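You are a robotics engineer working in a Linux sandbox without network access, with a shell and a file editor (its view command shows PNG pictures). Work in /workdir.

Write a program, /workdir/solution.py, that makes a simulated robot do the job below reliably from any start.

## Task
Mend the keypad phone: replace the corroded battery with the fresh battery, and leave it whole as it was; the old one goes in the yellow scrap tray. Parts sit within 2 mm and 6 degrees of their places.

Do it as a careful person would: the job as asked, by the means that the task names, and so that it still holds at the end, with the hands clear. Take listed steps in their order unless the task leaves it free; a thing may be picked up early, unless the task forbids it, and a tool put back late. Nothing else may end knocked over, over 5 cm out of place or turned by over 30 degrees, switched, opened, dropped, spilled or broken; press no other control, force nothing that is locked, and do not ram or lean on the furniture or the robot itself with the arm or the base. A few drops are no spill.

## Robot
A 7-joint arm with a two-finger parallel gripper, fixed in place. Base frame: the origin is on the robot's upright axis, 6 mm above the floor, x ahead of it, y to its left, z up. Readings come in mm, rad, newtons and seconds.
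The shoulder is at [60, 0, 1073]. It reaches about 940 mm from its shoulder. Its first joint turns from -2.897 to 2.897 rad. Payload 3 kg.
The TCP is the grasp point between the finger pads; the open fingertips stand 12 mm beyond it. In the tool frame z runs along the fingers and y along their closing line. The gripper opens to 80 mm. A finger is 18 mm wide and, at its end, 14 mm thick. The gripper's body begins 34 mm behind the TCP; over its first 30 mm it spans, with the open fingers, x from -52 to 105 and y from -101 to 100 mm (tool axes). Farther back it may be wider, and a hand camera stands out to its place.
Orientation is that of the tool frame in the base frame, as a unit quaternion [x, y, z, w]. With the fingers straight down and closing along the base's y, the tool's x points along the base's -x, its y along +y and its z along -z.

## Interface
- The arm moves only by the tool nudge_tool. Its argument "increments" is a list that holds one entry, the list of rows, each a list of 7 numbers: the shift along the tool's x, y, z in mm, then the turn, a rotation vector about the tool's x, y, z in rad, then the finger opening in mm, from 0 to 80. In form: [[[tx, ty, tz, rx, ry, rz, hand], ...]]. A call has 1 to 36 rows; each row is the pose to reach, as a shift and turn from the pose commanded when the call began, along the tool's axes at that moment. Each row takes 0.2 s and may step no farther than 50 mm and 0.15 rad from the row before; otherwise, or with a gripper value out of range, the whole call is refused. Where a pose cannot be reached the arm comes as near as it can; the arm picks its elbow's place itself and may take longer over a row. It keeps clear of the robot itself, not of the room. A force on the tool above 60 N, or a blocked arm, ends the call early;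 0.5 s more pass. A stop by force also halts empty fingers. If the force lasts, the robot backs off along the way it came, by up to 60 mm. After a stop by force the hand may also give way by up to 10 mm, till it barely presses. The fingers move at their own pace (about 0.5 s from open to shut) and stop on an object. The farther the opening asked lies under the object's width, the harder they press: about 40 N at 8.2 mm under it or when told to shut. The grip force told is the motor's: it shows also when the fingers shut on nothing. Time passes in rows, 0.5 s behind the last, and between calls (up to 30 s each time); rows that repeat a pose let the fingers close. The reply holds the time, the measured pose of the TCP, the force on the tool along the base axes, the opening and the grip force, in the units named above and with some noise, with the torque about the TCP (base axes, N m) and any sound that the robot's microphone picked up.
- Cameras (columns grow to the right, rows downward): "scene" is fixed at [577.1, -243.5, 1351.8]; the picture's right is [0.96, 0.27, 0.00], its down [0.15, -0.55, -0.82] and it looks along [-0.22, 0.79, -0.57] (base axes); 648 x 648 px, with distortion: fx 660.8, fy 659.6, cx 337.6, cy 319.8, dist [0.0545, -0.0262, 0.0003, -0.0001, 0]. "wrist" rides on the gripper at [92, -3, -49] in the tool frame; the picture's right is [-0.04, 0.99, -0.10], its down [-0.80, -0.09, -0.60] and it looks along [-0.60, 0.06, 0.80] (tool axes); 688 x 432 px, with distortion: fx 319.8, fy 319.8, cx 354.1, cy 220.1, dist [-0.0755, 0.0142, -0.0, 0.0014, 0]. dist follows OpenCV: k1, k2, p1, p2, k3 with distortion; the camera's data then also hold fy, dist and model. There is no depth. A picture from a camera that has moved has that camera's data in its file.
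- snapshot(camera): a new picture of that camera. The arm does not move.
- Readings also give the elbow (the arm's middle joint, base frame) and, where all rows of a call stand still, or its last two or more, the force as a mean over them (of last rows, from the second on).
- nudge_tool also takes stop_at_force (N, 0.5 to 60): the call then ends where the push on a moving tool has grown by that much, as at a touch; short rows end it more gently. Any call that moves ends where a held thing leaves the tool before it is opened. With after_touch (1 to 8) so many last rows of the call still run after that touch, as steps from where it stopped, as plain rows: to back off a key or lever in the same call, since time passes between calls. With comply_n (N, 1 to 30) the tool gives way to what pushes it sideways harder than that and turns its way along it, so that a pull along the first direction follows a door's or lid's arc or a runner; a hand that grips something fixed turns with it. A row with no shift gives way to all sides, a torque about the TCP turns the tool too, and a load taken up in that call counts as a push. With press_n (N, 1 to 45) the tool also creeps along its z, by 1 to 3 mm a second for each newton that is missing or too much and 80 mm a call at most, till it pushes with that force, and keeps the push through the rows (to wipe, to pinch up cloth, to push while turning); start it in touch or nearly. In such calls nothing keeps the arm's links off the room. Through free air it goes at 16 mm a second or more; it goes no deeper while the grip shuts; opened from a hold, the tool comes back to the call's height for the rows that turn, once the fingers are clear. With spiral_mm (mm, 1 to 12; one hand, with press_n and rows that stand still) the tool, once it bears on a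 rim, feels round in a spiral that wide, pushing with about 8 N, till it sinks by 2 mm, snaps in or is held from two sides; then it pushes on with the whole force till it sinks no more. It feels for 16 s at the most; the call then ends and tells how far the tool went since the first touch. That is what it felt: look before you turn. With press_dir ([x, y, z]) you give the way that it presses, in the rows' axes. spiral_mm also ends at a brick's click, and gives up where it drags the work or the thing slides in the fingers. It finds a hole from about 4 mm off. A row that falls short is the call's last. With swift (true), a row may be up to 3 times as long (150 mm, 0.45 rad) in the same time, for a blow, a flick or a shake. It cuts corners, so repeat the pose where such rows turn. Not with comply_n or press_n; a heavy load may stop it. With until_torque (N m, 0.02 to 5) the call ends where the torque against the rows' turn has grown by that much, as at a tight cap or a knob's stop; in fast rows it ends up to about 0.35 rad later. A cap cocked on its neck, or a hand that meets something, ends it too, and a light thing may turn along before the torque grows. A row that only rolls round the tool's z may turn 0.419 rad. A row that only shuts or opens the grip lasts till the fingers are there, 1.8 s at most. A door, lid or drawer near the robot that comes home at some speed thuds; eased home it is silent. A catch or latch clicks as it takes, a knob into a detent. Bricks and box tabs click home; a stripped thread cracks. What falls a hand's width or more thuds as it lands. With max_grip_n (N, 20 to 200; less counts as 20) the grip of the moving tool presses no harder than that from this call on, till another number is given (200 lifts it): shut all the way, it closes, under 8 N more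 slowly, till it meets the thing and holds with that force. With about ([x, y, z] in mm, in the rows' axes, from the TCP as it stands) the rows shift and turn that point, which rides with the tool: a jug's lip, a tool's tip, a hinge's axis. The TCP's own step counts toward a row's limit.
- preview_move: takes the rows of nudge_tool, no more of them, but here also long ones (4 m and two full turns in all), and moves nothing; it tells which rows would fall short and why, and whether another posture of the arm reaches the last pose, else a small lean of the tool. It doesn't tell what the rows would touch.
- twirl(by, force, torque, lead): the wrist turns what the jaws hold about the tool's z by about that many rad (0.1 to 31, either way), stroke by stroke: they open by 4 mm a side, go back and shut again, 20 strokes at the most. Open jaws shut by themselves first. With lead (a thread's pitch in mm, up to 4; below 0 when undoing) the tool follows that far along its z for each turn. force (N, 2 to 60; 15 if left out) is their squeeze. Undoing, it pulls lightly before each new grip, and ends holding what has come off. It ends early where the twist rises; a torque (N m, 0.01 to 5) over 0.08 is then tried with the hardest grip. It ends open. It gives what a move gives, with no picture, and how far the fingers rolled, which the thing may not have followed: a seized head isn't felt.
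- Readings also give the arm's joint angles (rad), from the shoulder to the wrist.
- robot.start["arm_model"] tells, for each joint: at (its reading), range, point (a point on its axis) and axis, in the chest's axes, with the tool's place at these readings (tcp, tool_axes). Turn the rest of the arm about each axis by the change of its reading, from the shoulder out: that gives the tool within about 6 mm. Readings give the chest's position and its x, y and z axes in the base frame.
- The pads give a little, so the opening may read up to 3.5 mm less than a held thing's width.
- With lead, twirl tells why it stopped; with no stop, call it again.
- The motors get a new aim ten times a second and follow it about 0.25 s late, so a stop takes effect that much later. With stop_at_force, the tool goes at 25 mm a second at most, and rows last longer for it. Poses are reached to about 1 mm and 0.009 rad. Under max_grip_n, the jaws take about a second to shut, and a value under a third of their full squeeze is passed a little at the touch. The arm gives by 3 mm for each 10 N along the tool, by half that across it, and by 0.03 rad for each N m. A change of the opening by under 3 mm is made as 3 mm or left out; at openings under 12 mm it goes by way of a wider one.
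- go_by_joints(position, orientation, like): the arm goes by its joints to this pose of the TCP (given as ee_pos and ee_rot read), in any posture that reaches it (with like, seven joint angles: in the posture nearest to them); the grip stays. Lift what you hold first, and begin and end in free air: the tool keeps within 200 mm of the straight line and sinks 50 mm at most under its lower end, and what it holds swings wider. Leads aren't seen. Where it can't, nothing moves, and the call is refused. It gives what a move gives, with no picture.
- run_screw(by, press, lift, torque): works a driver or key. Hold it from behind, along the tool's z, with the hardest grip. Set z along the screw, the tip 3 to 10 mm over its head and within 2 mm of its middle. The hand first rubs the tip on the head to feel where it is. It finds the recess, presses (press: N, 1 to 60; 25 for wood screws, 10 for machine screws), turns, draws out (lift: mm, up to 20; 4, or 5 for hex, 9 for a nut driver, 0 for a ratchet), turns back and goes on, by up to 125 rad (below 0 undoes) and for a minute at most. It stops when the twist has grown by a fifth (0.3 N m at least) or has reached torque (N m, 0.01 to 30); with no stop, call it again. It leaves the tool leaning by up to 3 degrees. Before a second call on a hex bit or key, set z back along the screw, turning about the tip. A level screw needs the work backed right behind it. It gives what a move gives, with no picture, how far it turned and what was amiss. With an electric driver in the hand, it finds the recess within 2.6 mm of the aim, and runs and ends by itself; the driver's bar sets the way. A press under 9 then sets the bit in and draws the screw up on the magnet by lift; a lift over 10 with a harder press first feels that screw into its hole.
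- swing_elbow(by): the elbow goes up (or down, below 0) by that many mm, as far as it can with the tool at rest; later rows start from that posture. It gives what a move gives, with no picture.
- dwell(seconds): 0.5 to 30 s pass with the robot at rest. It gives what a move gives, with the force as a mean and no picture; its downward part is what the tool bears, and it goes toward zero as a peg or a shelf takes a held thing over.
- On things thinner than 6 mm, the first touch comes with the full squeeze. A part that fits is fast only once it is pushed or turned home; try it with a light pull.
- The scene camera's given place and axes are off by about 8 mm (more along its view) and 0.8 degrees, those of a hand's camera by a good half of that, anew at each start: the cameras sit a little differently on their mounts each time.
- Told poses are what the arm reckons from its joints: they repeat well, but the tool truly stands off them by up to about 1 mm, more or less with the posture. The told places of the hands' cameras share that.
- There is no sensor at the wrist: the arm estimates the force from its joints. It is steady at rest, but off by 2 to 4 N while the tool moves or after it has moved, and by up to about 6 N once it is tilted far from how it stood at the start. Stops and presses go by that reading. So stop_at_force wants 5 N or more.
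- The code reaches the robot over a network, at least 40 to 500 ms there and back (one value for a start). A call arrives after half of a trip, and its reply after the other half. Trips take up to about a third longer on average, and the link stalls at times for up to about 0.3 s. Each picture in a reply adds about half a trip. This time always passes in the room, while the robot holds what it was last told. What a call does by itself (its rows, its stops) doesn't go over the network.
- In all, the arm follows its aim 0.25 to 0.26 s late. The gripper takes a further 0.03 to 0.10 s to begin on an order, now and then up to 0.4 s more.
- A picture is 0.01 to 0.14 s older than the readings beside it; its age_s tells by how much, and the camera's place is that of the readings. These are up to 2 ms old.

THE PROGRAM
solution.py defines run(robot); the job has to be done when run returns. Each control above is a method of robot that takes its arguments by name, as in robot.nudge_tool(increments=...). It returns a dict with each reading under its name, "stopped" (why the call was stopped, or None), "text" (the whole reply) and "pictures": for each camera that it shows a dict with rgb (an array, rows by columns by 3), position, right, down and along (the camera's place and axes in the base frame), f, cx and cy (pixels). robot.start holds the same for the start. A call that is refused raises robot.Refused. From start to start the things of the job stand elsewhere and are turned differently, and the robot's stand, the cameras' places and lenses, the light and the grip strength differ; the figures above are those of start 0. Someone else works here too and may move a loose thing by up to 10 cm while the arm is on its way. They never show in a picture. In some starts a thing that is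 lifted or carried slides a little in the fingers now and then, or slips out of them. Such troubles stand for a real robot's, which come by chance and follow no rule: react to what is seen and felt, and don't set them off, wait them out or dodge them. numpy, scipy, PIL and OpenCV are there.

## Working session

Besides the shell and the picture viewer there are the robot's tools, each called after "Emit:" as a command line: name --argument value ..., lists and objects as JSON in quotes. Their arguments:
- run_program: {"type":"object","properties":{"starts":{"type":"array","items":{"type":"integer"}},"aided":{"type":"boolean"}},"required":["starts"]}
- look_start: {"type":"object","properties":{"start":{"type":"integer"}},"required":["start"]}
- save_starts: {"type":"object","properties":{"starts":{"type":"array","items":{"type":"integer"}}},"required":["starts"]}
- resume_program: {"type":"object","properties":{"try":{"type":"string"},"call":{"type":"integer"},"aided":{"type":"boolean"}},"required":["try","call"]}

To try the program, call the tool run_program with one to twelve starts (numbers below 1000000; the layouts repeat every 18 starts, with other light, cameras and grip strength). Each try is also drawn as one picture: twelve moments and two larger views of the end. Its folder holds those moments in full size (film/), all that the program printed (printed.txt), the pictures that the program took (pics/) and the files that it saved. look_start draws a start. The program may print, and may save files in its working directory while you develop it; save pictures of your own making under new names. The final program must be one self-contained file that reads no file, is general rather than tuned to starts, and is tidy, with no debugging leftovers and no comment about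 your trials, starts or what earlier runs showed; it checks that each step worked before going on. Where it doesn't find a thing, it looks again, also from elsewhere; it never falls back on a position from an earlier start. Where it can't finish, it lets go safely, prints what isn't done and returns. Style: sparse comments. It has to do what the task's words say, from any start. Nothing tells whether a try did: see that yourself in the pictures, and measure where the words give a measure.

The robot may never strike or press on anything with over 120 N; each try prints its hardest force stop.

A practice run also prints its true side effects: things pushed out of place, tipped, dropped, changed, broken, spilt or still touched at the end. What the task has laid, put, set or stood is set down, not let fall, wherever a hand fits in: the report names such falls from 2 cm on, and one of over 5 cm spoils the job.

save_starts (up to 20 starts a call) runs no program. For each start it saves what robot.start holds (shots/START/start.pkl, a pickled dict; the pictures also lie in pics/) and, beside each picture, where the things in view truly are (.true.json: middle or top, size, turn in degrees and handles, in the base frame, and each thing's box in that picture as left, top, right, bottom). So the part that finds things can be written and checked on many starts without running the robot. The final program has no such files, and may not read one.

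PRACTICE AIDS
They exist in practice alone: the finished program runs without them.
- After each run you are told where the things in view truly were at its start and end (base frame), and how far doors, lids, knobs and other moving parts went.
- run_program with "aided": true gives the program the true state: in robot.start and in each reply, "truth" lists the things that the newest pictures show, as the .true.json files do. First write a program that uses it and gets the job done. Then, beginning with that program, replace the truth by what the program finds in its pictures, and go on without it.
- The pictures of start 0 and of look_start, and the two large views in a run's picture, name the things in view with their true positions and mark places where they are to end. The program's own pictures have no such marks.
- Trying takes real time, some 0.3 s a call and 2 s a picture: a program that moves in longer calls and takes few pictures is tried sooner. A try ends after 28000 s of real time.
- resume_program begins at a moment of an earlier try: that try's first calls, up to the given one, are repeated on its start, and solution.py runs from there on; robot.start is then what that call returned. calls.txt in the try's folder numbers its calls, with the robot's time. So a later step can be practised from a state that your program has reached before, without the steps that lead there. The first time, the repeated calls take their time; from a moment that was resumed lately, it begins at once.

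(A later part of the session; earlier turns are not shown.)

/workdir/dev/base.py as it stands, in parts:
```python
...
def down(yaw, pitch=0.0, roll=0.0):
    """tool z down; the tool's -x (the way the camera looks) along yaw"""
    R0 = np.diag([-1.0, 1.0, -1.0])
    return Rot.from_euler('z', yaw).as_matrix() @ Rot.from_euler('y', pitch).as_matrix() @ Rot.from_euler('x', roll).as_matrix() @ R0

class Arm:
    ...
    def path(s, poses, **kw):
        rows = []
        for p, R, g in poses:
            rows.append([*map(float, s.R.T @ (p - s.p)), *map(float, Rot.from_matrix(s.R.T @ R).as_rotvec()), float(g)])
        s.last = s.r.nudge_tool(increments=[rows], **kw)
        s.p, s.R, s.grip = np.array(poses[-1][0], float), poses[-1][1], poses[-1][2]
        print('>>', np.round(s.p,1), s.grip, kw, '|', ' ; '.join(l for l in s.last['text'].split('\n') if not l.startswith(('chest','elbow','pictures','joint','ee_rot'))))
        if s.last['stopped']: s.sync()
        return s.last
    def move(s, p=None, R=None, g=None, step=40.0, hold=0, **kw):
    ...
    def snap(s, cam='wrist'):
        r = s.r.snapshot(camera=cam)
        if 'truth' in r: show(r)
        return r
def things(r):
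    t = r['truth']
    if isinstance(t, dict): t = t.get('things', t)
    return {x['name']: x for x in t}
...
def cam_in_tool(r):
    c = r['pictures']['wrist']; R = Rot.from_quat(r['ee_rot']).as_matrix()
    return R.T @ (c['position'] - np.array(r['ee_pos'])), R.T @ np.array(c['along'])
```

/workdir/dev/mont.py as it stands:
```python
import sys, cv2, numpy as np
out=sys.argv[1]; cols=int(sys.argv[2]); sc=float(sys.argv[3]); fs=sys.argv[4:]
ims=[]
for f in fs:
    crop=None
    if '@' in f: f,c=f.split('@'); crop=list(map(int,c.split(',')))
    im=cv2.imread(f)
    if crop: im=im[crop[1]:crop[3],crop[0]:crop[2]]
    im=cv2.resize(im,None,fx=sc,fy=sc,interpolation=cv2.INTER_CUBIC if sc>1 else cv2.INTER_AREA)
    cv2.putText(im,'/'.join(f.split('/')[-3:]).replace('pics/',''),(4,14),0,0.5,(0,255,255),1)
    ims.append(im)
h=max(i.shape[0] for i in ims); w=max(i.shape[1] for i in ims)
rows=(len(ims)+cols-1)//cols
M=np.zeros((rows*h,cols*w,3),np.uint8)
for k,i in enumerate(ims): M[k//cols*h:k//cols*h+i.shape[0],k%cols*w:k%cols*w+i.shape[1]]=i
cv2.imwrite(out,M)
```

Emit:
resume_program --try "004_start3" --call 20 --aided true

```text
start 3: the program crashed; ended at 26 s after 1 calls; force stops 0; side effects: bc cover is still touched; picture: runs/005_start3/film.png
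truly, at the start (base frame, mm): fresh battery middle [53.0, 694.0, 763.0], turned 100.0 degrees; red keypad phone middle [217.0, 635.0, 770.0], turned -44.0 degrees; battery cover middle [207.0, 644.0, 773.0], turned -44.0 degrees; scrap top [348.0, 461.0, 750.0], turned -57.0 degrees; yellow scrap tray middle [348.0, 461.0, 759.0], turned -57.0 degrees; battery rest middle [50.0, 699.0, 753.0], turned -83.0 degrees; leaflet middle [297.0, 795.0, 879.0], turned -39.0 degrees
truly, at the end (base frame, mm): fresh battery middle [53.0, 694.0, 763.0], turned 100.0 degrees; red keypad phone middle [217.0, 635.0, 770.0], turned -44.0 degrees; battery cover middle [207.0, 644.0, 825.0], turned -44.0 degrees; corroded battery middle [209.0, 642.0, 772.0], turned -44.0 degrees; scrap top [348.0, 461.0, 750.0], turned -57.0 degrees; leaflet middle [297.0, 795.0, 879.0], turned -39.0 degrees; battery rest middle [50.0, 699.0, 753.0], turned -83.0 degrees; yellow scrap tray middle [348.0, 461.0, 759.0], turned -57.0 degrees
     T fresh ba [53.0, 694.0, 763.0] y100.0 t0 [761.0, 766.0] | red keyp [217.0, 635.0, 770.0] y-44.0 t0 [763.0, 776.0] | battery  [207.0, 644.0, 825.0] y-44.0 t0 [821.0, 828.0] | corroded [209.0, 642.0, 772.0] y-44.0 t0 [769.0, 775.0]
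Traceback (most recent call last):
  File "solution.py", line 53, in run
    cp, ca = cam_in_tool(r)
             ~~~~~~~~~~~^^^
  File "solution.py", line 49, in cam_in_tool
    c = r['pictures']['wrist']; R = Rot.from_quat(r['ee_rot']).as_matrix()
                                                  ~^^^^^^^^^^
KeyError: 'ee_rot'
```

```bash
cd /workdir; sed -i "s/cp, ca = cam_in_tool(r)$/print(r.keys(), r['text']); cp, ca = cam_in_tool({**a.last, **r})/" dev/e3.py; cat dev/base.py dev/e3.py > solution.py
```

```text
(no output)
```

Emit:
resume_program --try "004_start3" --call 20 --aided true

```text
start 3: the program ran to its end; ended at 75 s after 38 calls; force stops 0; side effects: none; picture: runs/006_start3/film.png
truly, at the start (base frame, mm): fresh battery middle [53.0, 694.0, 763.0], turned 100.0 degrees; red keypad phone middle [217.0, 635.0, 770.0], turned -44.0 degrees; battery cover middle [207.0, 644.0, 773.0], turned -44.0 degrees; scrap top [348.0, 461.0, 750.0], turned -57.0 degrees; yellow scrap tray middle [348.0, 461.0, 759.0], turned -57.0 degrees; battery rest middle [50.0, 699.0, 753.0], turned -83.0 degrees; leaflet middle [297.0, 795.0, 879.0], turned -39.0 degrees
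truly, at the end (base frame, mm): fresh battery middle [53.0, 694.0, 763.0], turned 100.0 degrees; red keypad phone middle [217.0, 635.0, 770.0], turned -44.0 degrees; battery cover middle [138.0, 572.0, 749.0], turned -44.0 degrees; corroded battery middle [348.0, 460.0, 753.0], turned -44.0 degrees; scrap top [348.0, 461.0, 750.0], turned -57.0 degrees; leaflet middle [297.0, 795.0, 879.0], turned -39.0 degrees; battery rest middle [50.0, 699.0, 753.0], turned -83.0 degrees; yellow scrap tray middle [348.0, 461.0, 759.0], turned -57.0 degrees
mmanded pose now lies on the row's line, as far along as the tool got
>> [347.9 461.1 763.3] 45 {} | time: 62.5 ; ee_pos: [347.9, 461.0, 763.3] ; wrist_force: [-0.1, -0.1, -0.2] ; mean force: [-0.14, -0.13, -0.06] ; ft_torque: [-0.03, -0.02, 0.04] ; gripper_width: 45.3 ; grasp_force: 0.1
     T fresh ba [53.0, 694.0, 763.0] y100.0 t0 [761.0, 766.0] | red keyp [217.0, 635.0, 770.0] y-44.0 t0 [763.0, 776.0] | battery  [138.0, 572.0, 749.0] y-44.0 t0 [746.0, 753.0] | corroded [348.0, 460.0, 753.0] y-44.0 t0 [750.0, 755.0]
>> [348. 461. 850.] 45 {} | time: 64.2 ; ee_pos: [347.9, 459.5, 849.2] ; wrist_force: [-0.4, 1.0, 0.5] ; ft_torque: [-0.15, -0.01, -0.17] ; gripper_width: 45.3 ; grasp_force: 0.0
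     T fresh ba [53.0, 694.0, 763.0] y100.0 t0 [761.0, 766.0] | red keyp [217.0, 635.0, 770.0] y-44.0 t0 [763.0, 776.0] | battery  [138.0, 572.0, 749.0] y-44.0 t0 [746.0, 753.0] | corroded [348.0, 460.0, 753.0] y-44.0 t0 [750.0, 755.0]
>> [348. 461. 850.] 80 {} | time: 65.7 ; ee_pos: [348.2, 460.0, 850.1] ; wrist_force: [-0.2, 1.3, 0.2] ; mean force: [-0.23, 1.17, 0.3] ; ft_torque: [-0.2, -0.02, -0.17] ; gripper_width: 80.0 ; grasp_force: 0.0
>> [233.6 606.1 819.7] 80 {} | time: 67.9 ; ee_pos: [234.0, 605.6, 820.1] ; wrist_force: [0.0, -0.2, 1.5] ; mean force: [-0.55, 0.77, 1.58] ; ft_torque: [-0.12, 0.03, -0.01] ; gripper_width: 80.0 ; grasp_force: 0.0
     T fresh ba [53.0, 694.0, 763.0] y100.0 t0 [761.0, 766.0] | red keyp [217.0, 635.0, 770.0] y-44.0 t0 [763.0, 776.0] | battery  [138.0, 572.0, 749.0] y-44.0 t0 [746.0, 753.0] | corroded [348.0, 460.0, 753.0] y-44.0 t0 [750.0, 755.0]
>> [217.6 622.6 819. ] 80 {} | time: 70.3 ; ee_pos: [218.1, 622.1, 819.1] ; wrist_force: [0.5, -0.2, 0.1] ; mean force: [0.47, 0.11, 0.42] ; ft_torque: [0.05, 0.17, -0.03] ; gripper_width: 80.0 ; grasp_force: 0.1
     T fresh ba [53.0, 694.0, 763.0] y100.0 t0 [761.0, 766.0] | red keyp [217.0, 635.0, 770.0] y-44.0 t0 [763.0, 776.0] | battery  [138.0, 572.0, 749.0] y-44.0 t0 [746.0, 753.0] | corroded [348.0, 460.0, 753.0] y-44.0 t0 [750.0, 755.0]
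>> [228.4 650.6 819. ] 80 {} | time: 74.4 ; ee_pos: [229.0, 649.9, 818.5] ; wrist_force: [0.3, 0.3, 0.8] ; mean force: [0.44, 0.56, 0.74] ; ft_torque: [-0.14, 0.05, -0.08] ; gripper_width: 80.0 ; grasp_force: 0.1
     T fresh ba [53.0, 694.0, 763.0] y100.0 t0 [761.0, 766.0] | red keyp [217.0, 635.0, 770.0] y-44.0 t0 [763.0, 776.0] | battery  [138.0, 572.0, 749.0] y-44.0 t0 [746.0, 753.0] | corroded [348.0, 460.0, 753.0] y-44.0 t0 [750.0, 755.0]
```

```bash
cd /workdir/runs/006_start3; grep -v '   T ' printed.txt | sed 's/ft_torque[^;]*;//; s/the force on the tool changed.*//' | cut -c1-260; ls pics/*.png; python3 /workdir/dev/mont.py /workdir/pics/m.png 3 1.6 $(ls pics/*wrist.png | tail -n 11 | sed -n '2,6p;8,11p' | sed 's/$/@160,30,560,432/')
```

```text
dict_keys(['stopped', 'text', 'taken', 'truth', 'pictures']) taken
>> [137.5 572.1 835. ] 0 {} | time: 27.1 ; ee_pos: [137.8, 571.1, 834.7] ; wrist_force: [0.5, 0.5, 0.4] ;  gripper_width: 43.7 ; grasp_force: 35.8
>> [137.5 572.1 767. ] 0 {} | time: 28.4 ; ee_pos: [138.5, 571.5, 767.2] ; wrist_force: [0.4, 0.5, 0.1] ;  gripper_width: 43.4 ; grasp_force: 35.6
>> [137.5 572.1 754. ] 0 {'stop_at_force': 6} | time: 30.8 ; ee_pos: [137.9, 572.3, 759.7] ; wrist_force: [0.9, -0.2, 1.3] ;  gripper_width: 43.4 ; grasp_force: 34.7 ; stopped in row 8: 
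>> [137.9 572.3 759.7] 60 {} | time: 32.4 ; ee_pos: [138.0, 572.3, 759.7] ; wrist_force: [0.9, 0.2, 0.5] ; mean force: [0.85, 0.11, 0.64] ;  gripper_width: 60.5 ; grasp_force: 0.1
>> [137.5 572.1 835. ] 80 {} | time: 34.4 ; ee_pos: [137.9, 571.6, 834.9] ; wrist_force: [0.1, 1.3, 1.1] ;  gripper_width: 80.0 ; grasp_force: 0.1
>> [233.6 606.1 819.7] 80 {} | time: 36.8 ; ee_pos: [234.3, 605.8, 819.3] ; wrist_force: [-2.0, 0.1, 2.2] ; mean force: [-0.92, 0.19, 1.71] ;  gripper_width: 80.0 ; grasp_force: 0.0
>> [217.6 622.6 819. ] 80 {} | time: 39.3 ; ee_pos: [217.2, 622.6, 819.0] ; wrist_force: [0.8, 0.8, 0.6] ; mean force: [0.73, 0.44, 0.78] ;  gripper_width: 80.0 ; grasp_force: 0.2
>> [209. 642. 800.] 42 {} | time: 41.0 ; ee_pos: [208.2, 642.0, 799.7] ; wrist_force: [0.1, 0.3, -0.5] ; mean force: [0.2, 0.75, -0.57] ;  gripper_width: 50.8 ; grasp_force: 0.1
>> [209. 642. 778.] 42 {'stop_at_force': 6} | time: 44.4 ; ee_pos: [208.9, 642.5, 782.7] ; wrist_force: [0.0, 0.7, 1.4] ;  gripper_width: 41.9 ; grasp_force: 0.1 ; stopped in row 13: 
>> [208.9 642.5 783.2] 42 {} | time: 45.9 ; ee_pos: [208.9, 642.5, 782.7] ; wrist_force: [-0.2, 0.8, 1.1] ;  gripper_width: 41.9 ; grasp_force: 0.1
>> [208.9 642.5 783.2] 0 {'max_grip_n': 40} | time: 47.8 ; ee_pos: [208.9, 642.5, 782.7] ; wrist_force: [-0.2, 0.6, 1.1] ; mean force: [-0.19, 0.71, 1.12] ;  gripper_width: 30.1 ; grasp_force: 34.6
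>> [208.9 642.5 785.2] 0 {} | time: 49.5 ; ee_pos: [208.7, 642.0, 783.8] ; wrist_force: [0.0, 0.2, -2.8] ; mean force: [0.14, 0.88, -2.75] ;  gripper_width: 30.1 ; grasp_force: 35.7
>> [208.9 642.5 787.2] 0 {} | time: 50.8 ; ee_pos: [209.2, 641.6, 786.9] ; wrist_force: [0.3, 0.6, 0.3] ; mean force: [0.29, 0.59, 0.41] ;  gripper_width: 30.1 ; grasp_force: 34.9
>> [208.9 642.5 789.2] 0 {} | time: 52.2 ; ee_pos: [209.3, 641.7, 788.7] ; wrist_force: [0.2, 0.8, 0.0] ; mean force: [0.24, 0.83, 0.08] ;  gripper_width: 30.1 ; grasp_force: 35.1
>> [208.9 642.5 791.2] 0 {} | time: 53.5 ; ee_pos: [209.4, 641.8, 790.6] ; wrist_force: [0.1, 0.4, 0.4] ; mean force: [0.02, 0.38, 0.42] ;  gripper_width: 30.1 ; grasp_force: 35.3
>> [208.9 642.5 841.2] 0 {} | time: 55.0 ; ee_pos: [208.8, 641.6, 841.5] ; wrist_force: [0.2, -0.9, 0.6] ; mean force: [0.15, -0.88, 0.39] ;  gripper_width: 30.1 ; grasp_force: 35.3
>> [348.  461.  841.2] 0 {} | time: 57.3 ; ee_pos: [348.3, 460.5, 841.3] ; wrist_force: [1.0, 1.3, 0.2] ;  gripper_width: 30.1 ; grasp_force: 34.8
>> [348. 461. 770.] 0 {} | time: 58.7 ; ee_pos: [348.1, 459.9, 769.3] ; wrist_force: [0.6, -0.2, -0.3] ;  gripper_width: 30.1 ; grasp_force: 35.4
>> [348. 461. 755.] 0 {'stop_at_force': 6} | time: 60.8 ; ee_pos: [347.9, 461.1, 763.3] ; wrist_force: [-0.3, -0.2, 0.1] ;  gripper_width: 30.1 ; grasp_force: 34.8 ; stopped in row 7: 
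>> [347.9 461.1 763.3] 45 {} | time: 62.5 ; ee_pos: [347.9, 461.0, 763.3] ; wrist_force: [-0.1, -0.1, -0.2] ; mean force: [-0.14, -0.13, -0.06] ;  gripper_width: 45.3 ; grasp_force: 0.1
>> [348. 461. 850.] 45 {} | time: 64.2 ; ee_pos: [347.9, 459.5, 849.2] ; wrist_force: [-0.4, 1.0, 0.5] ;  gripper_width: 45.3 ; grasp_force: 0.0
>> [348. 461. 850.] 80 {} | time: 65.7 ; ee_pos: [348.2, 460.0, 850.1] ; wrist_force: [-0.2, 1.3, 0.2] ; mean force: [-0.23, 1.17, 0.3] ;  gripper_width: 80.0 ; grasp_force: 0.0
>> [233.6 606.1 819.7] 80 {} | time: 67.9 ; ee_pos: [234.0, 605.6, 820.1] ; wrist_force: [0.0, -0.2, 1.5] ; mean force: [-0.55, 0.77, 1.58] ;  gripper_width: 80.0 ; grasp_force: 0.0
>> [217.6 622.6 819. ] 80 {} | time: 70.3 ; ee_pos: [218.1, 622.1, 819.1] ; wrist_force: [0.5, -0.2, 0.1] ; mean force: [0.47, 0.11, 0.42] ;  gripper_width: 80.0 ; grasp_force: 0.1
>> [228.4 650.6 819. ] 80 {} | time: 74.4 ; ee_pos: [229.0, 649.9, 818.5] ; wrist_force: [0.3, 0.3, 0.8] ; mean force: [0.44, 0.56, 0.74] ;  gripper_width: 80.0 ; grasp_force: 0.1
pics/026_scene.png
pics/027_wrist.png
pics/033_wrist.png
pics/035_wrist.png
pics/038_wrist.png
pics/040_wrist.png
pics/044_wrist.png
pics/047_wrist.png
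pics/055_wrist.png
pics/061_wrist.png
pics/063_wrist.png
pics/067_wrist.png
pics/069_wrist.png
pics/072_wrist.png
```

View /workdir/pics/m.png

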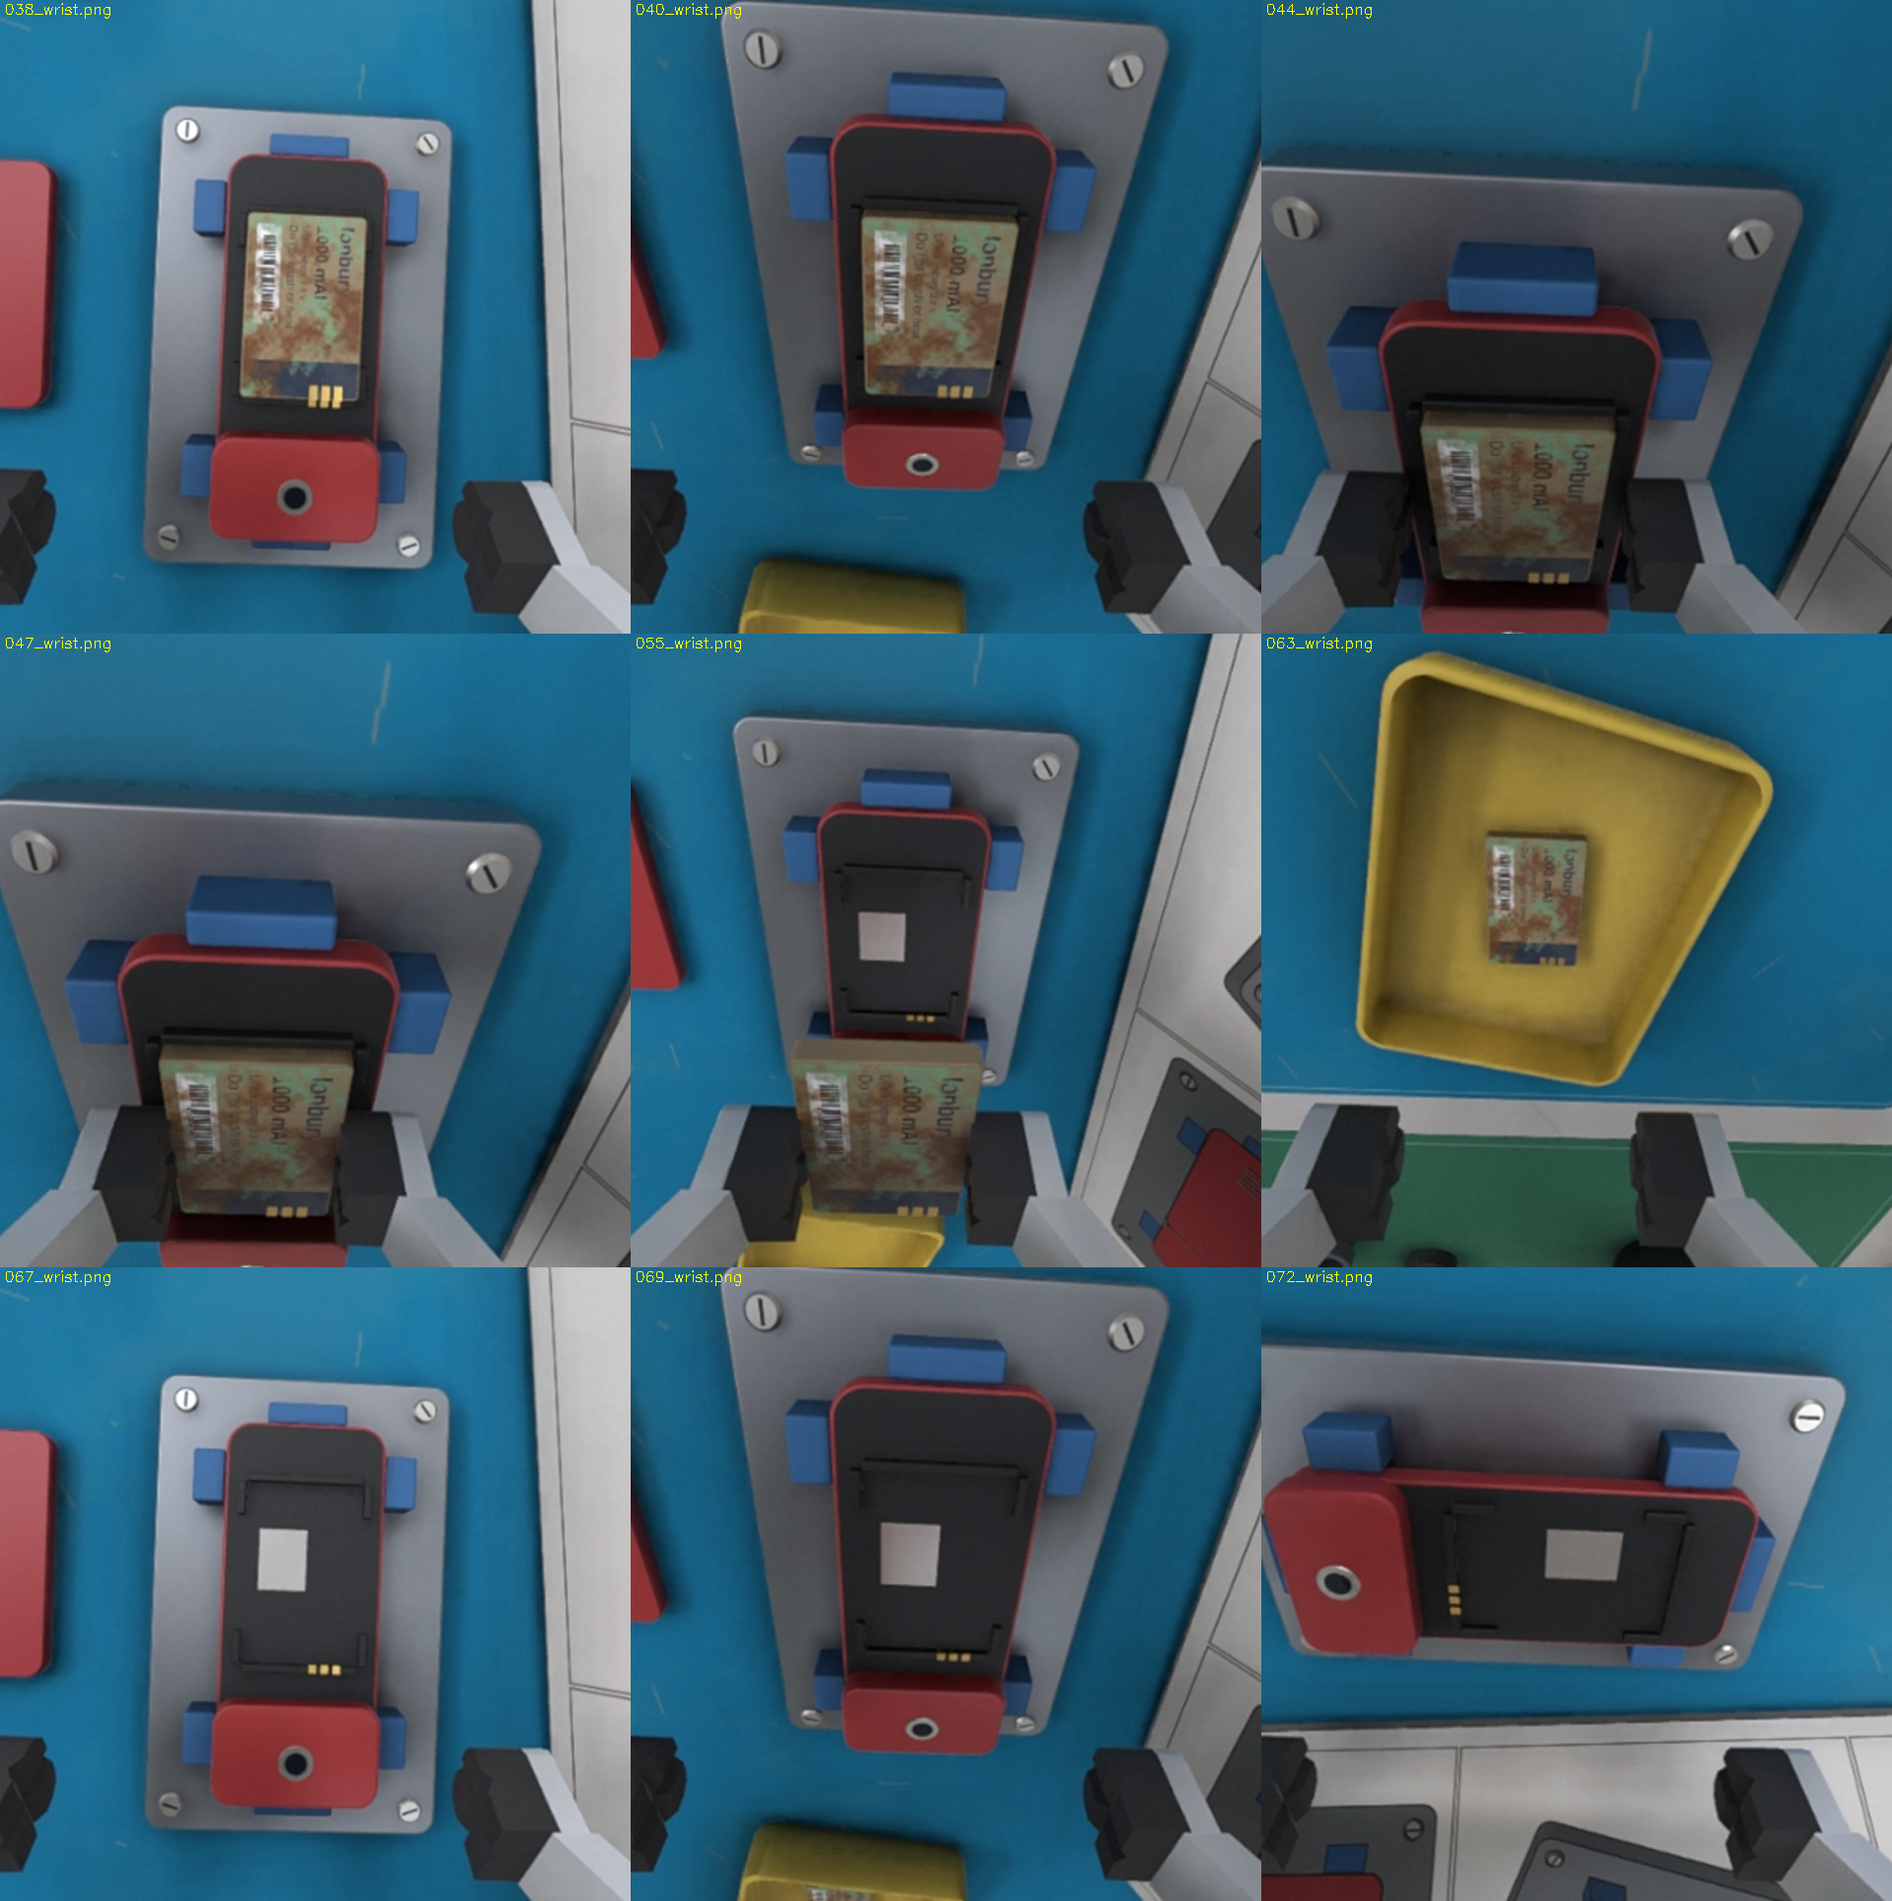

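```bash
cd /workdir; tail -2 runs/006_start3/calls.txt; sed -i "s/' ; '.join(l for l/' ; '.join(l[:90] for l/; s/'joint','ee_rot'/'joint','ee_rot','wrist_force' if 'mean force' in s.last else 'xx','time'/" dev/base.py; cat > dev/e4.py <<'EOF'
def run(robot):
    a = Arm(robot); r=a.snap(); T = things(r)
    cp, ca = cam_in_tool({**a.last, **r})
    ph = T['red keypad phone']; c = np.array(ph['centre']); yaw = np.radians(ph['yaw'])
    def view(t, R, d):
        a.move(np.array(t) - R @ (cp + ca * d), R, hold=2); a.snap()
    fb = T['fresh battery']; b = np.array(fb['centre']); by = np.radians(fb['yaw'])
    a.move([b[0], b[1], 820], down(by), g=50, hold=1)
    a.move([b[0], b[1], 761+13+0.7], step=10, hold=2); a.snap()
    a.move(g=0, hold=3, max_grip_n=40)
    a.move([b[0], b[1], 810]); a.snap()
    a.move([209-40, 642-40, 810], down(yaw))
    a.move([209, 642, 810], down(yaw))
    a.move([209, 642, 790], step=5, hold=2); a.snap()
    for z in [787, 786, 785, 784, 783, 782, 781, 780, 779, 778,777]:
        a.move([209, 642, z], hold=2)
    a.snap()
    a.move([209, 642, 782.5], hold=2)
    a.move(g=45, hold=2)
    a.move([209, 642, 820], g=62); a.snap()
    a.move([138, 572, 820])
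    a.move([138, 572, 760], step=10, hold=2)
    a.move(g=0, hold=3, max_grip_n=40); a.snap()
    a.move([138, 572, 810])
    a.move([207, 644, 810])
    a.move([207, 644, 792], step=5, hold=2); a.snap()
    for z in [789, 787, 785, 784, 783, 782, 781, 780, 779, 778,777,776]:
        a.move([207, 644, z], hold=2)
    a.snap()
    a.move([207, 644, 783], hold=2)
    a.move(g=60, hold=2)
    a.move([207, 644, 830], hold=2); a.snap()
EOF
cat dev/base.py dev/e4.py > solution.py
```

```text
57 74.4 s nudge_tool
58 74.7 s snapshot
```

Emit:
resume_program --try "006_start3" --call 57 --aided true

```text
start 3: the program ran to its end; ended at 144 s after 52 calls; force stops 0; side effects: none; picture: runs/007_start3/film.png
truly, at the start (base frame, mm): fresh battery middle [53.0, 694.0, 763.0], turned 100.0 degrees; red keypad phone middle [217.0, 635.0, 770.0], turned -44.0 degrees; battery cover middle [207.0, 644.0, 773.0], turned -44.0 degrees; scrap top [348.0, 461.0, 750.0], turned -57.0 degrees; yellow scrap tray middle [348.0, 461.0, 759.0], turned -57.0 degrees; battery rest middle [50.0, 699.0, 753.0], turned -83.0 degrees; leaflet middle [297.0, 795.0, 879.0], turned -39.0 degrees
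truly, at the end (base frame, mm): red keypad phone middle [217.0, 635.0, 770.0], turned -44.0 degrees; battery cover middle [207.0, 644.0, 773.0], turned -44.0 degrees; corroded battery middle [348.0, 460.0, 753.0], turned -44.0 degrees; scrap top [348.0, 461.0, 750.0], turned -57.0 degrees; leaflet middle [297.0, 795.0, 879.0], turned -39.0 degrees; battery rest middle [50.0, 699.0, 753.0], turned -83.0 degrees; yellow scrap tray middle [348.0, 461.0, 759.0], turned -57.0 degrees
ce: 34.6
>> [207. 644. 784.] 0 {} | ee_pos: [207.2, 644.7, 784.1] ; mean force: [0.2, 0.98, 0.48] ; ft_torque: [-0.14, 0.07, -0.06] ; gripper_width: 43.4 ; grasp_force: 34.3
>> [207. 644. 783.] 0 {} | ee_pos: [207.1, 644.7, 784.1] ; mean force: [0.12, 0.71, 2.35] ; ft_torque: [-0.15, 0.07, -0.07] ; gripper_width: 43.4 ; grasp_force: 33.9
>> [207. 644. 782.] 0 {} | ee_pos: [207.1, 644.8, 784.0] ; mean force: [-0.08, -0.02, 4.49] ; ft_torque: [-0.15, 0.05, -0.06] ; gripper_width: 43.4 ; grasp_force: 34.7
>> [207. 644. 781.] 0 {} | ee_pos: [207.1, 644.8, 784.0] ; mean force: [-0.3, -0.96, 6.61] ; ft_torque: [-0.19, 0.08, -0.07] ; gripper_width: 43.4 ; grasp_force: 34.5
>> [207. 644. 780.] 0 {} | ee_pos: [207.1, 644.9, 783.9] ; mean force: [-0.51, -1.9, 8.64] ; ft_torque: [-0.19, 0.07, -0.07] ; gripper_width: 43.4 ; grasp_force: 34.9
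>> [207. 644. 779.] 0 {} | ee_pos: [207.1, 645.0, 783.9] ; mean force: [-0.73, -2.87, 10.77] ; ft_torque: [-0.2, 0.09, -0.05] ; gripper_width: 43.4 ; grasp_force: 34.9
>> [207. 644. 778.] 0 {} | ee_pos: [207.2, 644.9, 783.8] ; mean force: [-0.93, -1.62, 11.88] ; ft_torque: [-0.2, 0.08, -0.07] ; gripper_width: 43.4 ; grasp_force: 34.3
>> [207. 644. 777.] 0 {} | ee_pos: [207.2, 644.3, 782.8] ; mean force: [-1.01, -5.25, 13.65] ; ft_torque: [-0.21, 0.11, -0.07] ; gripper_width: 43.4 ; grasp_force: 34.9 ; heard: snap
>> [207. 644. 776.] 0 {} | ee_pos: [207.2, 644.2, 782.8] ; mean force: [-0.79, -5.31, 15.2] ; ft_torque: [-0.23, 0.13, -0.08] ; gripper_width: 43.4 ; grasp_force: 34.4
     T fresh ba [209.0, 642.0, 772.0] y-44.0 t0 [769.0, 775.0] | red keyp [217.0, 635.0, 770.0] y-44.0 t0 [763.0, 776.0] | battery  [207.0, 644.0, 773.0] y-44.0 t0 [769.0, 776.0] | corroded [348.0, 460.0, 753.0] y-44.0 t0 [750.0, 755.0]
>> [207. 644. 783.] 0 {} | ee_pos: [207.2, 644.2, 782.8] ; mean force: [1.67, 1.28, 1.12] ; ft_torque: [-0.09, 0.11, -0.08] ; gripper_width: 43.4 ; grasp_force: 34.5
>> [207. 644. 783.] 60 {} | ee_pos: [207.2, 644.2, 782.8] ; mean force: [0.92, 0.88, 0.26] ; ft_torque: [-0.1, 0.13, -0.08] ; gripper_width: 60.5 ; grasp_force: 0.0
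>> [207. 644. 830.] 60 {} | ee_pos: [207.3, 644.2, 830.0] ; mean force: [0.26, 0.66, 0.43] ; ft_torque: [-0.17, 0.21, -0.07] ; gripper_width: 60.5 ; grasp_force: 0.0
     T fresh ba [209.0, 642.0, 772.0] y-44.0 t0 [769.0, 775.0] | red keyp [217.0, 635.0, 770.0] y-44.0 t0 [763.0, 776.0] | battery  [207.0, 644.0, 773.0] y-44.0 t0 [770.0, 776.0] | corroded [348.0, 460.0, 753.0] y-44.0 t0 [750.0, 755.0]
```

Emit:
save_starts --starts '[18,19,20,21,22,23,24,25,26,27,28,29,30,31,32,33,34,35,46,38]'

```text
shots/18: start.pkl, pics/000_scene.true.json, pics/000_wrist.true.json
shots/19: start.pkl, pics/000_scene.true.json, pics/000_wrist.true.json
shots/20: start.pkl, pics/000_scene.true.json, pics/000_wrist.true.json
shots/21: start.pkl, pics/000_scene.true.json, pics/000_wrist.true.json
shots/22: start.pkl, pics/000_scene.true.json, pics/000_wrist.true.json
shots/23: start.pkl, pics/000_scene.true.json, pics/000_wrist.true.json
shots/24: start.pkl, pics/000_scene.true.json, pics/000_wrist.true.json
shots/25: start.pkl, pics/000_scene.true.json, pics/000_wrist.true.json
shots/26: start.pkl, pics/000_scene.true.json, pics/000_wrist.true.json
shots/27: start.pkl, pics/000_scene.true.json, pics/000_wrist.true.json
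shots/28: start.pkl, pics/000_scene.true.json, pics/000_wrist.true.json
shots/29: start.pkl, pics/000_scene.true.json, pics/000_wrist.true.json
shots/30: start.pkl, pics/000_scene.true.json, pics/000_wrist.true.json
shots/31: start.pkl, pics/000_scene.true.json, pics/000_wrist.true.json
shots/32: start.pkl, pics/000_scene.true.json, pics/000_wrist.true.json
shots/33: start.pkl, pics/000_scene.true.json, pics/000_wrist.true.json
shots/34: start.pkl, pics/000_scene.true.json, pics/000_wrist.true.json
shots/35: start.pkl, pics/000_scene.true.json, pics/000_wrist.true.json
shots/46: start.pkl, pics/000_scene.true.json, pics/000_wrist.true.json
shots/38: start.pkl, pics/000_scene.true.json, pics/000_wrist.true.json
```

```bash
cd /workdir; grep -v '   T ' runs/007_start3/printed.txt | sed 's/ft_torque[^;]*;//; s/gripper_width/w/;s/grasp_force/g/' | sed -n 1,21p;  python3 -c "
import json,pickle,numpy as np
from scipy.spatial.transform import Rotation as Rot
for i in [0,18,1,19,2,20,38,3,21,10,28,46,11,29,16,34]:
    t={}
    for c in ['scene','wrist']:
        for x in json.load(open(f'shots/{i}/pics/000_{c}.true.json'))['things']: t[x['name']]=x
    d=pickle.load(open(f'shots/{i}/start.pkl','rb')); c=d['pictures']['wrist']; R=Rot.from_quat(d['ee_rot']).as_matrix()
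    print(i,*[(n[:5],x.get('centre',x.get('top')),x['size'][0],x['yaw']) for n,x in t.items() if n in ('fresh battery','red keypad phone','scrap','leaflet')], np.round(R.T@(c['position']-d['ee_pos'])), np.round(R.T@c['along'],2), c['f'])
" | sed 's/\.0//g'
```

```text
>> [ 53. 694. 820.] 50 {} | ee_pos: [53.1, 694.4, 819.3] ; wrist_force: [1.5, 0.0, 0.9] ;  w: 49.9 ; g: 0.1
>> [ 53.  694.  774.7] 50 {} | ee_pos: [53.4, 694.4, 774.0] ; mean force: [-0.49, 0.15, 0.0] ;  w: 49.9 ; g: 0.0
>> [ 53.  694.  774.7] 0 {'max_grip_n': 40} | ee_pos: [53.4, 694.4, 774.1] ; mean force: [-0.51, 0.03, -0.02] ;  w: 30.1 ; g: 35.1
>> [ 53. 694. 810.] 0 {} | ee_pos: [53.4, 694.2, 810.1] ; wrist_force: [0.7, 0.6, 0.5] ;  w: 30.1 ; g: 35.1
>> [169. 602. 810.] 0 {} | ee_pos: [168.7, 602.1, 809.5] ; wrist_force: [0.3, 0.1, -0.5] ;  w: 30.1 ; g: 35.4
>> [209. 642. 810.] 0 {} | ee_pos: [209.3, 642.1, 809.7] ; wrist_force: [0.2, 0.6, -0.2] ;  w: 30.1 ; g: 35.5
>> [209. 642. 790.] 0 {} | ee_pos: [208.8, 642.7, 789.9] ; mean force: [0.13, 0.74, 0.13] ;  w: 30.1 ; g: 35.5
>> [209. 642. 787.] 0 {} | ee_pos: [208.9, 642.9, 786.6] ; mean force: [0.08, 1.02, 0.87] ;  w: 30.1 ; g: 35.4
>> [209. 642. 786.] 0 {} | ee_pos: [208.9, 643.0, 785.7] ; mean force: [0.19, -0.09, 1.14] ;  w: 30.1 ; g: 35.3
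>> [209. 642. 785.] 0 {} | ee_pos: [209.0, 641.9, 784.7] ; mean force: [0.17, -0.35, 0.69] ;  w: 30.1 ; g: 35.0
>> [209. 642. 784.] 0 {} | ee_pos: [208.9, 642.0, 783.7] ; mean force: [0.24, -0.03, 0.44] ;  w: 30.1 ; g: 35.8
>> [209. 642. 783.] 0 {} | ee_pos: [208.9, 642.1, 783.4] ; mean force: [0.25, -0.25, 2.27] ;  w: 30.1 ; g: 34.6
>> [209. 642. 782.] 0 {} | ee_pos: [209.0, 642.1, 783.1] ; mean force: [0.46, -0.32, 3.24] ;  w: 30.1 ; g: 35.1
>> [209. 642. 781.] 0 {} | ee_pos: [209.0, 642.1, 783.1] ; mean force: [0.19, -1.17, 5.23] ;  w: 30.1 ; g: 35.1
>> [209. 642. 780.] 0 {} | ee_pos: [209.0, 642.1, 783.0] ; mean force: [-0.07, -2.08, 7.42] ;  w: 30.1 ; g: 35.2
>> [209. 642. 779.] 0 {} | ee_pos: [209.1, 642.2, 783.0] ; mean force: [-0.3, -2.98, 9.55] ;  w: 30.1 ; g: 35.4
>> [209. 642. 778.] 0 {} | ee_pos: [209.1, 642.2, 783.0] ; mean force: [-0.54, -3.79, 11.52] ;  w: 30.1 ; g: 35.0
>> [209. 642. 777.] 0 {} | ee_pos: [209.1, 642.4, 783.0] ; mean force: [-0.78, -4.65, 13.57] ;  w: 30.1 ; g: 34.9
>> [209.  642.  782.5] 0 {} | ee_pos: [209.2, 642.4, 783.0] ; mean force: [0.36, -0.43, 3.62] ;  w: 30.1 ; g: 35.2
>> [209.  642.  782.5] 45 {} | ee_pos: [209.3, 642.3, 781.9] ; mean force: [0.62, 0.24, 0.88] ;  w: 45.3 ; g: 0.0
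>> [209. 642. 820.] 62 {} | ee_pos: [209.0, 642.2, 819.8] ; wrist_force: [0.3, 1.1, -0.2] ;  w: 62.3 ; g: 0.1
0 ('fresh', [299, 505, 753], 51, -53) ('red k', [436, 491, 758], 108, -52) ('scrap', [570, 325, 738], 116, -47) [ 92.  -2. -48.] [-0.6   06  0.8 ] 319.8
18 ('fresh', [299, 505, 753], 51, -53) ('red k', [436, 491, 758], 108, -52) ('scrap', [570, 325, 738], 116, -47) ('leafl', [662, 529, 867], 420, -48) [ 92.   2. -49.] [-0.58 -02  0.82] 317.8
1 ('fresh', [201, 851, 754], 54, -42) ('red k', [277, 631, 762], 114, -39) ('scrap', [443, 489, 741], 116, -37) [ 92.   7. -48.] [-0.56 -01  0.83] 260.8
19 ('fresh', [201, 851, 754], 54, -42) ('red k', [277, 631, 762], 114, -39) ('scrap', [443, 489, 741], 116, -37) [ 89.   4. -47.] [-0.57  05  0.82] 266.4
2 ('fresh', [839, -310, 754], 51, 157) ('red k', [696, -407, 760], 108, -141) ('scrap', [527, -501, 740], 119, -152) [ 87.  -4. -44.] [-0.57 -04  0.82] 332.3
20 ('fresh', [839, -310, 754], 51, 157) ('red k', [696, -407, 760], 108, -141) ('scrap', [527, -501, 740], 119, -152) [ 93.   4. -47.] [-0.6   01  0.8 ] 275.7
38 ('fresh', [839, -310, 754], 51, 157) ('red k', [696, -407, 760], 108, -141) ('scrap', [527, -501, 740], 119, -152) [ 90.   0. -47.] [-0.49 -04  0.87] 309.1
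3 ('fresh', [53, 694, 763], 49, 100) ('red k', [217, 635, 770], 104, -44) ('scrap', [348, 461, 750], 122, -57) ('leafl', [297, 795, 879], 420, -39) [ 82.   4. -43.] [-0.57  04  0.82] 312.7
21 ('fresh', [53, 694, 763], 49, 100) ('red k', [217, 635, 770], 104, -44) ('scrap', [348, 461, 750], 122, -57) [ 85.  -4. -44.] [-0.57 -05  0.82] 283.5
10 ('fresh', [265, 664, 751], 52, 86) ('red k', [348, 532, 758], 110, -46) ('scrap', [468, 373, 737], 118, -27) ('leafl', [481, 683, 866], 420, -42) [ 87.   1. -46.] [-0.59 -07  0.81] 284.1
28 ('fresh', [266, 663, 751], 52, 86) ('red k', [349, 532, 758], 110, -46) ('scrap', [468, 372, 737], 118, -27) [ 94.  -0. -46.] [-0.63 -02  0.78] 279.5
46 ('fresh', [266, 663, 751], 52, 86) ('red k', [349, 532, 758], 110, -46) ('scrap', [468, 372, 737], 118, -27) ('leafl', [481, 683, 866], 420, -42) [ 92.   5. -47.] [-0.52  07  0.85] 283.2
11 ('fresh', [5, 716, 756], 55, 167) ('red k', [230, 684, 763], 115, -39) ('scrap', [358, 568, 741], 123, -30) [ 85.  -1. -45.] [-0.54 -03  0.84] 342.7
29 ('fresh', [5, 716, 756], 55, 168) ('red k', [230, 684, 763], 115, -39) ('scrap', [358, 568, 741], 123, -30) [ 91.   6. -49.] [-0.5  -04  0.87] 330.5
16 ('fresh', [144, 732, 763], 51, 148) ('red k', [292, 761, 769], 108, -41) ('scrap', [432, 633, 749], 124, -36) [ 91.   6. -44.] [-0.49 -02  0.87] 370.7
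34 ('fresh', [144, 732, 763], 51, 148) ('red k', [292, 761, 769], 108, -41) ('scrap', [432, 633, 749], 124, -36) [ 92.   3. -44.] [-0.53  02  0.85] 348.5
```

```bash
cd /workdir; sed -n 57,72p runs/007_start3/calls.txt | tr '\n' ';'; sed -n 82,95p runs/007_start3/calls.txt | tr '\n' ';'; cat > dev/e5.py <<'EOF'
import io, contextlib
def run(robot):
    a = Arm(robot); a.grip = 0
    yaw = np.radians(-44); n = np.array([-np.sin(yaw), np.cos(yaw), 0]); u = np.array([np.cos(yaw), np.sin(yaw), 0])
    c = np.array([209.05, 642.1, 0])
    def st():
        r = a.last; d = a.pos - c; f = np.array(r.get('mean force', r['wrist_force']))
        Rm = Rot.from_quat(r['ee_rot']).as_matrix()
        return f"u{d@u:5.2f} n{d@n:5.2f} z{d[2]:.1f} y{np.degrees(np.arctan2(-Rm[1,0],-Rm[0,0])-yaw):.1f} F {f@u:.1f} {f@n:.1f} {f[2]:.1f} {r.get('heard','')}"
    for du, dn, dy in [(0,0,0),(.7,0,0),(-.7,0,0),(0,.7,0),(0,-.7,0),(0,0,1.5),(0,0,-1.5),(0,1.4,0),(0,-1.4,0),(0,0,3),(1.4,0,0),(-1.4,0,0),(0,2.2,0),(2.2,0,0),(-2.2,0,0)]:
        out = []
        with contextlib.redirect_stdout(io.StringIO()):
            p = c + du*u + dn*n
            a.move(p + [0,0,789], down(yaw+np.radians(dy)), hold=1)
            a.move(p + [0,0,786.5], hold=2); out.append(st())
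            a.move(p + [0,0,780], step=1, hold=2); out.append(st())
            T = things(a.snap())['fresh battery']
            a.move(p + [0,0,785], step=1, hold=2); out.append(st())
            a.move(p + [0,0,789], step=2)
        print((du,dn,dy), ' | '.join(out), T['centre'], T['yaw'], T['tilt'])
EOF
cat dev/base.py dev/e5.py > solution.py
```

```text
57 74.6 s nudge_tool;58 74.8 s snapshot;59 77.5 s nudge_tool;60 79.6 s nudge_tool;61 79.9 s snapshot;62 82.3 s nudge_tool;63 83.4 s nudge_tool;64 83.6 s snapshot;65 88.5 s nudge_tool;66 89.6 s nudge_tool;67 91.6 s nudge_tool;68 91.8 s snapshot;69 93.2 s nudge_tool;70 94.6 s nudge_tool;71 95.9 s nudge_tool;72 97.2 s nudge_tool;82 109.6 s nudge_tool;83 111.0 s nudge_tool;84 111.3 s snapshot;85 112.9 s nudge_tool;86 115.2 s nudge_tool;87 117.4 s nudge_tool;88 117.6 s snapshot;89 118.9 s nudge_tool;90 120.2 s nudge_tool;91 122.1 s nudge_tool;92 122.4 s snapshot;93 123.8 s nudge_tool;94 125.2 s nudge_tool;95 126.5 s nudge_tool;
```

Emit:
resume_program --try "007_start3" --call 67 --aided true

```text
start 3: the program ran to its end; ended at 221 s after 90 calls; force stops 0; side effects: bc new is still touched; picture: runs/009_start3/film.png
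truly, at the start (base frame, mm): fresh battery middle [53.0, 694.0, 763.0], turned 100.0 degrees; red keypad phone middle [217.0, 635.0, 770.0], turned -44.0 degrees; battery cover middle [207.0, 644.0, 773.0], turned -44.0 degrees; scrap top [348.0, 461.0, 750.0], turned -57.0 degrees; yellow scrap tray middle [348.0, 461.0, 759.0], turned -57.0 degrees; battery rest middle [50.0, 699.0, 753.0], turned -83.0 degrees; leaflet middle [297.0, 795.0, 879.0], turned -39.0 degrees
truly, at the end (base frame, mm): fresh battery middle [208.0, 643.0, 778.0], turned -44.0 degrees; red keypad phone middle [217.0, 635.0, 770.0], turned -44.0 degrees; battery cover middle [138.0, 572.0, 749.0], turned -44.0 degrees; corroded battery middle [348.0, 460.0, 753.0], turned -44.0 degrees; scrap top [348.0, 461.0, 750.0], turned -57.0 degrees; leaflet middle [297.0, 795.0, 879.0], turned -39.0 degrees; battery rest middle [50.0, 699.0, 753.0], turned -83.0 degrees; yellow scrap tray middle [348.0, 461.0, 759.0], turned -57.0 degrees
.0 F -0.0 0.7 -2.6  [210.0, 642.0, 772.0] -44.0 0
(0.7, 0, 0) u 1.80 n-0.35 z786.3 y-0.0 F -0.7 0.2 -1.2  | u 0.25 n 0.38 z783.0 y-0.0 F -1.8 -0.0 6.0  | u 0.24 n-0.32 z783.4 y-0.0 F -3.7 2.5 -3.2  [210.0, 642.0, 772.0] -44.0 0
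(-0.7, 0, 0) u-0.04 n-0.03 z786.6 y-0.0 F 0.0 1.5 0.9  | u-0.38 n 0.75 z782.9 y-0.0 F 0.3 -0.7 6.5  | u 0.39 n 0.10 z783.9 y-0.0 F -1.4 0.7 -3.2  [209.0, 642.0, 772.0] -44.0 0
(0, 0.7, 0) u 0.26 n 0.53 z786.9 y-0.0 F -0.3 1.2 1.3  | u 0.40 n 0.66 z782.9 y-0.0 F 2.3 -1.6 7.8  | u 0.54 n 0.38 z784.0 y-0.0 F 0.4 0.7 -2.0  [210.0, 642.0, 772.0] -44.0 0
(0, -0.7, 0) u 0.80 n-0.62 z786.2 y-0.0 F -0.8 0.6 -0.3  | u 0.46 n-0.26 z783.0 y-0.0 F 0.4 -0.2 5.8  | u 0.39 n-0.18 z783.8 y-0.0 F -1.8 2.8 -4.5  [209.0, 641.0, 772.0] -44.0 0
(0, 0, 1.5) u 0.68 n 0.38 z786.6 y1.3 F -0.2 1.2 0.8  | u 0.18 n 0.32 z784.5 y1.1 F -0.6 -1.3 7.8  | u 0.46 n-0.11 z784.8 y1.2 F -0.7 0.9 1.3  [210.0, 642.0, 773.0] -43.0 1
(0, 0, -1.5) u 0.53 n-0.19 z786.8 y-1.2 F -0.1 0.7 -0.1  | u-0.10 n 0.18 z783.0 y-1.2 F -0.5 1.9 6.6  | u 0.25 n-0.04 z783.1 y-1.0 F -3.0 6.2 -3.3  [209.0, 642.0, 772.0] -45.0 0
(0, 1.4, 0) u 0.91 n 1.29 z786.5 y-0.0 F -0.2 0.2 1.0  | u 0.84 n 1.36 z784.8 y-0.0 F 2.2 -4.3 11.6  | u 0.83 n 1.22 z784.7 y-0.0 F -0.3 0.3 0.6  [211.0, 642.0, 774.0] -44.0 0
(0, -1.4, 0) u 0.37 n-1.03 z786.3 y-0.0 F -0.1 0.9 -1.4  | u 0.45 n-0.40 z784.2 y-0.0 F -0.5 2.3 7.4  | u 0.73 n-0.83 z784.6 y-0.0 F -0.7 2.1 0.5  [209.0, 641.0, 773.0] -44.0 0
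(0, 0, 3) u 0.82 n 0.23 z786.8 y2.9 F -1.5 1.1 0.1  | u 0.26 n 0.53 z784.8 y2.5 F 1.5 -3.6 11.3  | u 0.25 n 0.38 z784.9 y2.8 F -0.5 0.9 1.4  [210.0, 642.0, 774.0] -42.0 1
(1.4, 0, 0) u 2.23 n 0.21 z786.7 y0.1 F -0.8 0.4 0.0  | u 1.60 n 0.57 z784.4 y0.1 F -0.8 -0.4 9.1  | u 2.02 n 0.42 z784.5 y0.1 F -0.4 1.4 0.8  [211.0, 641.0, 774.0] -44.0 2
(-1.4, 0, 0) u-0.40 n-0.38 z786.7 y0.1 F -0.1 0.6 -0.2  | u-0.46 n-0.03 z783.4 y0.1 F 2.3 -1.8 7.2  | u-0.32 n-0.03 z785.0 y0.1 F 0.6 0.5 0.5  [209.0, 642.0, 773.0] -44.0 1
(0, 2.2, 0) u 1.20 n 1.99 z786.3 y0.1 F -1.2 1.7 -0.1  | u 0.02 n 3.22 z785.0 y0.1 F 1.6 -0.4 8.0  | u 0.42 n 1.80 z785.0 y0.2 F 0.7 -0.3 0.1  [212.0, 644.0, 774.0] -44.0 1
(2.2, 0, 0) u 2.72 n-0.29 z786.5 y0.1 F -0.0 0.2 -0.7  | u 2.24 n 0.49 z784.2 y0.1 F -0.2 -1.5 8.1  | u 2.93 n-0.09 z785.2 y0.1 F 0.6 -0.2 -0.1  [211.0, 640.0, 774.0] -44.0 2
(-2.2, 0, 0) u-1.58 n 0.42 z786.8 y0.1 F -0.2 0.3 -0.3  | u-1.15 n 0.83 z784.3 y0.1 F 3.3 -2.3 8.7  | u-1.52 n 0.06 z784.9 y0.1 F -0.0 0.3 0.1  [209.0, 643.0, 774.0] -44.0 1
```

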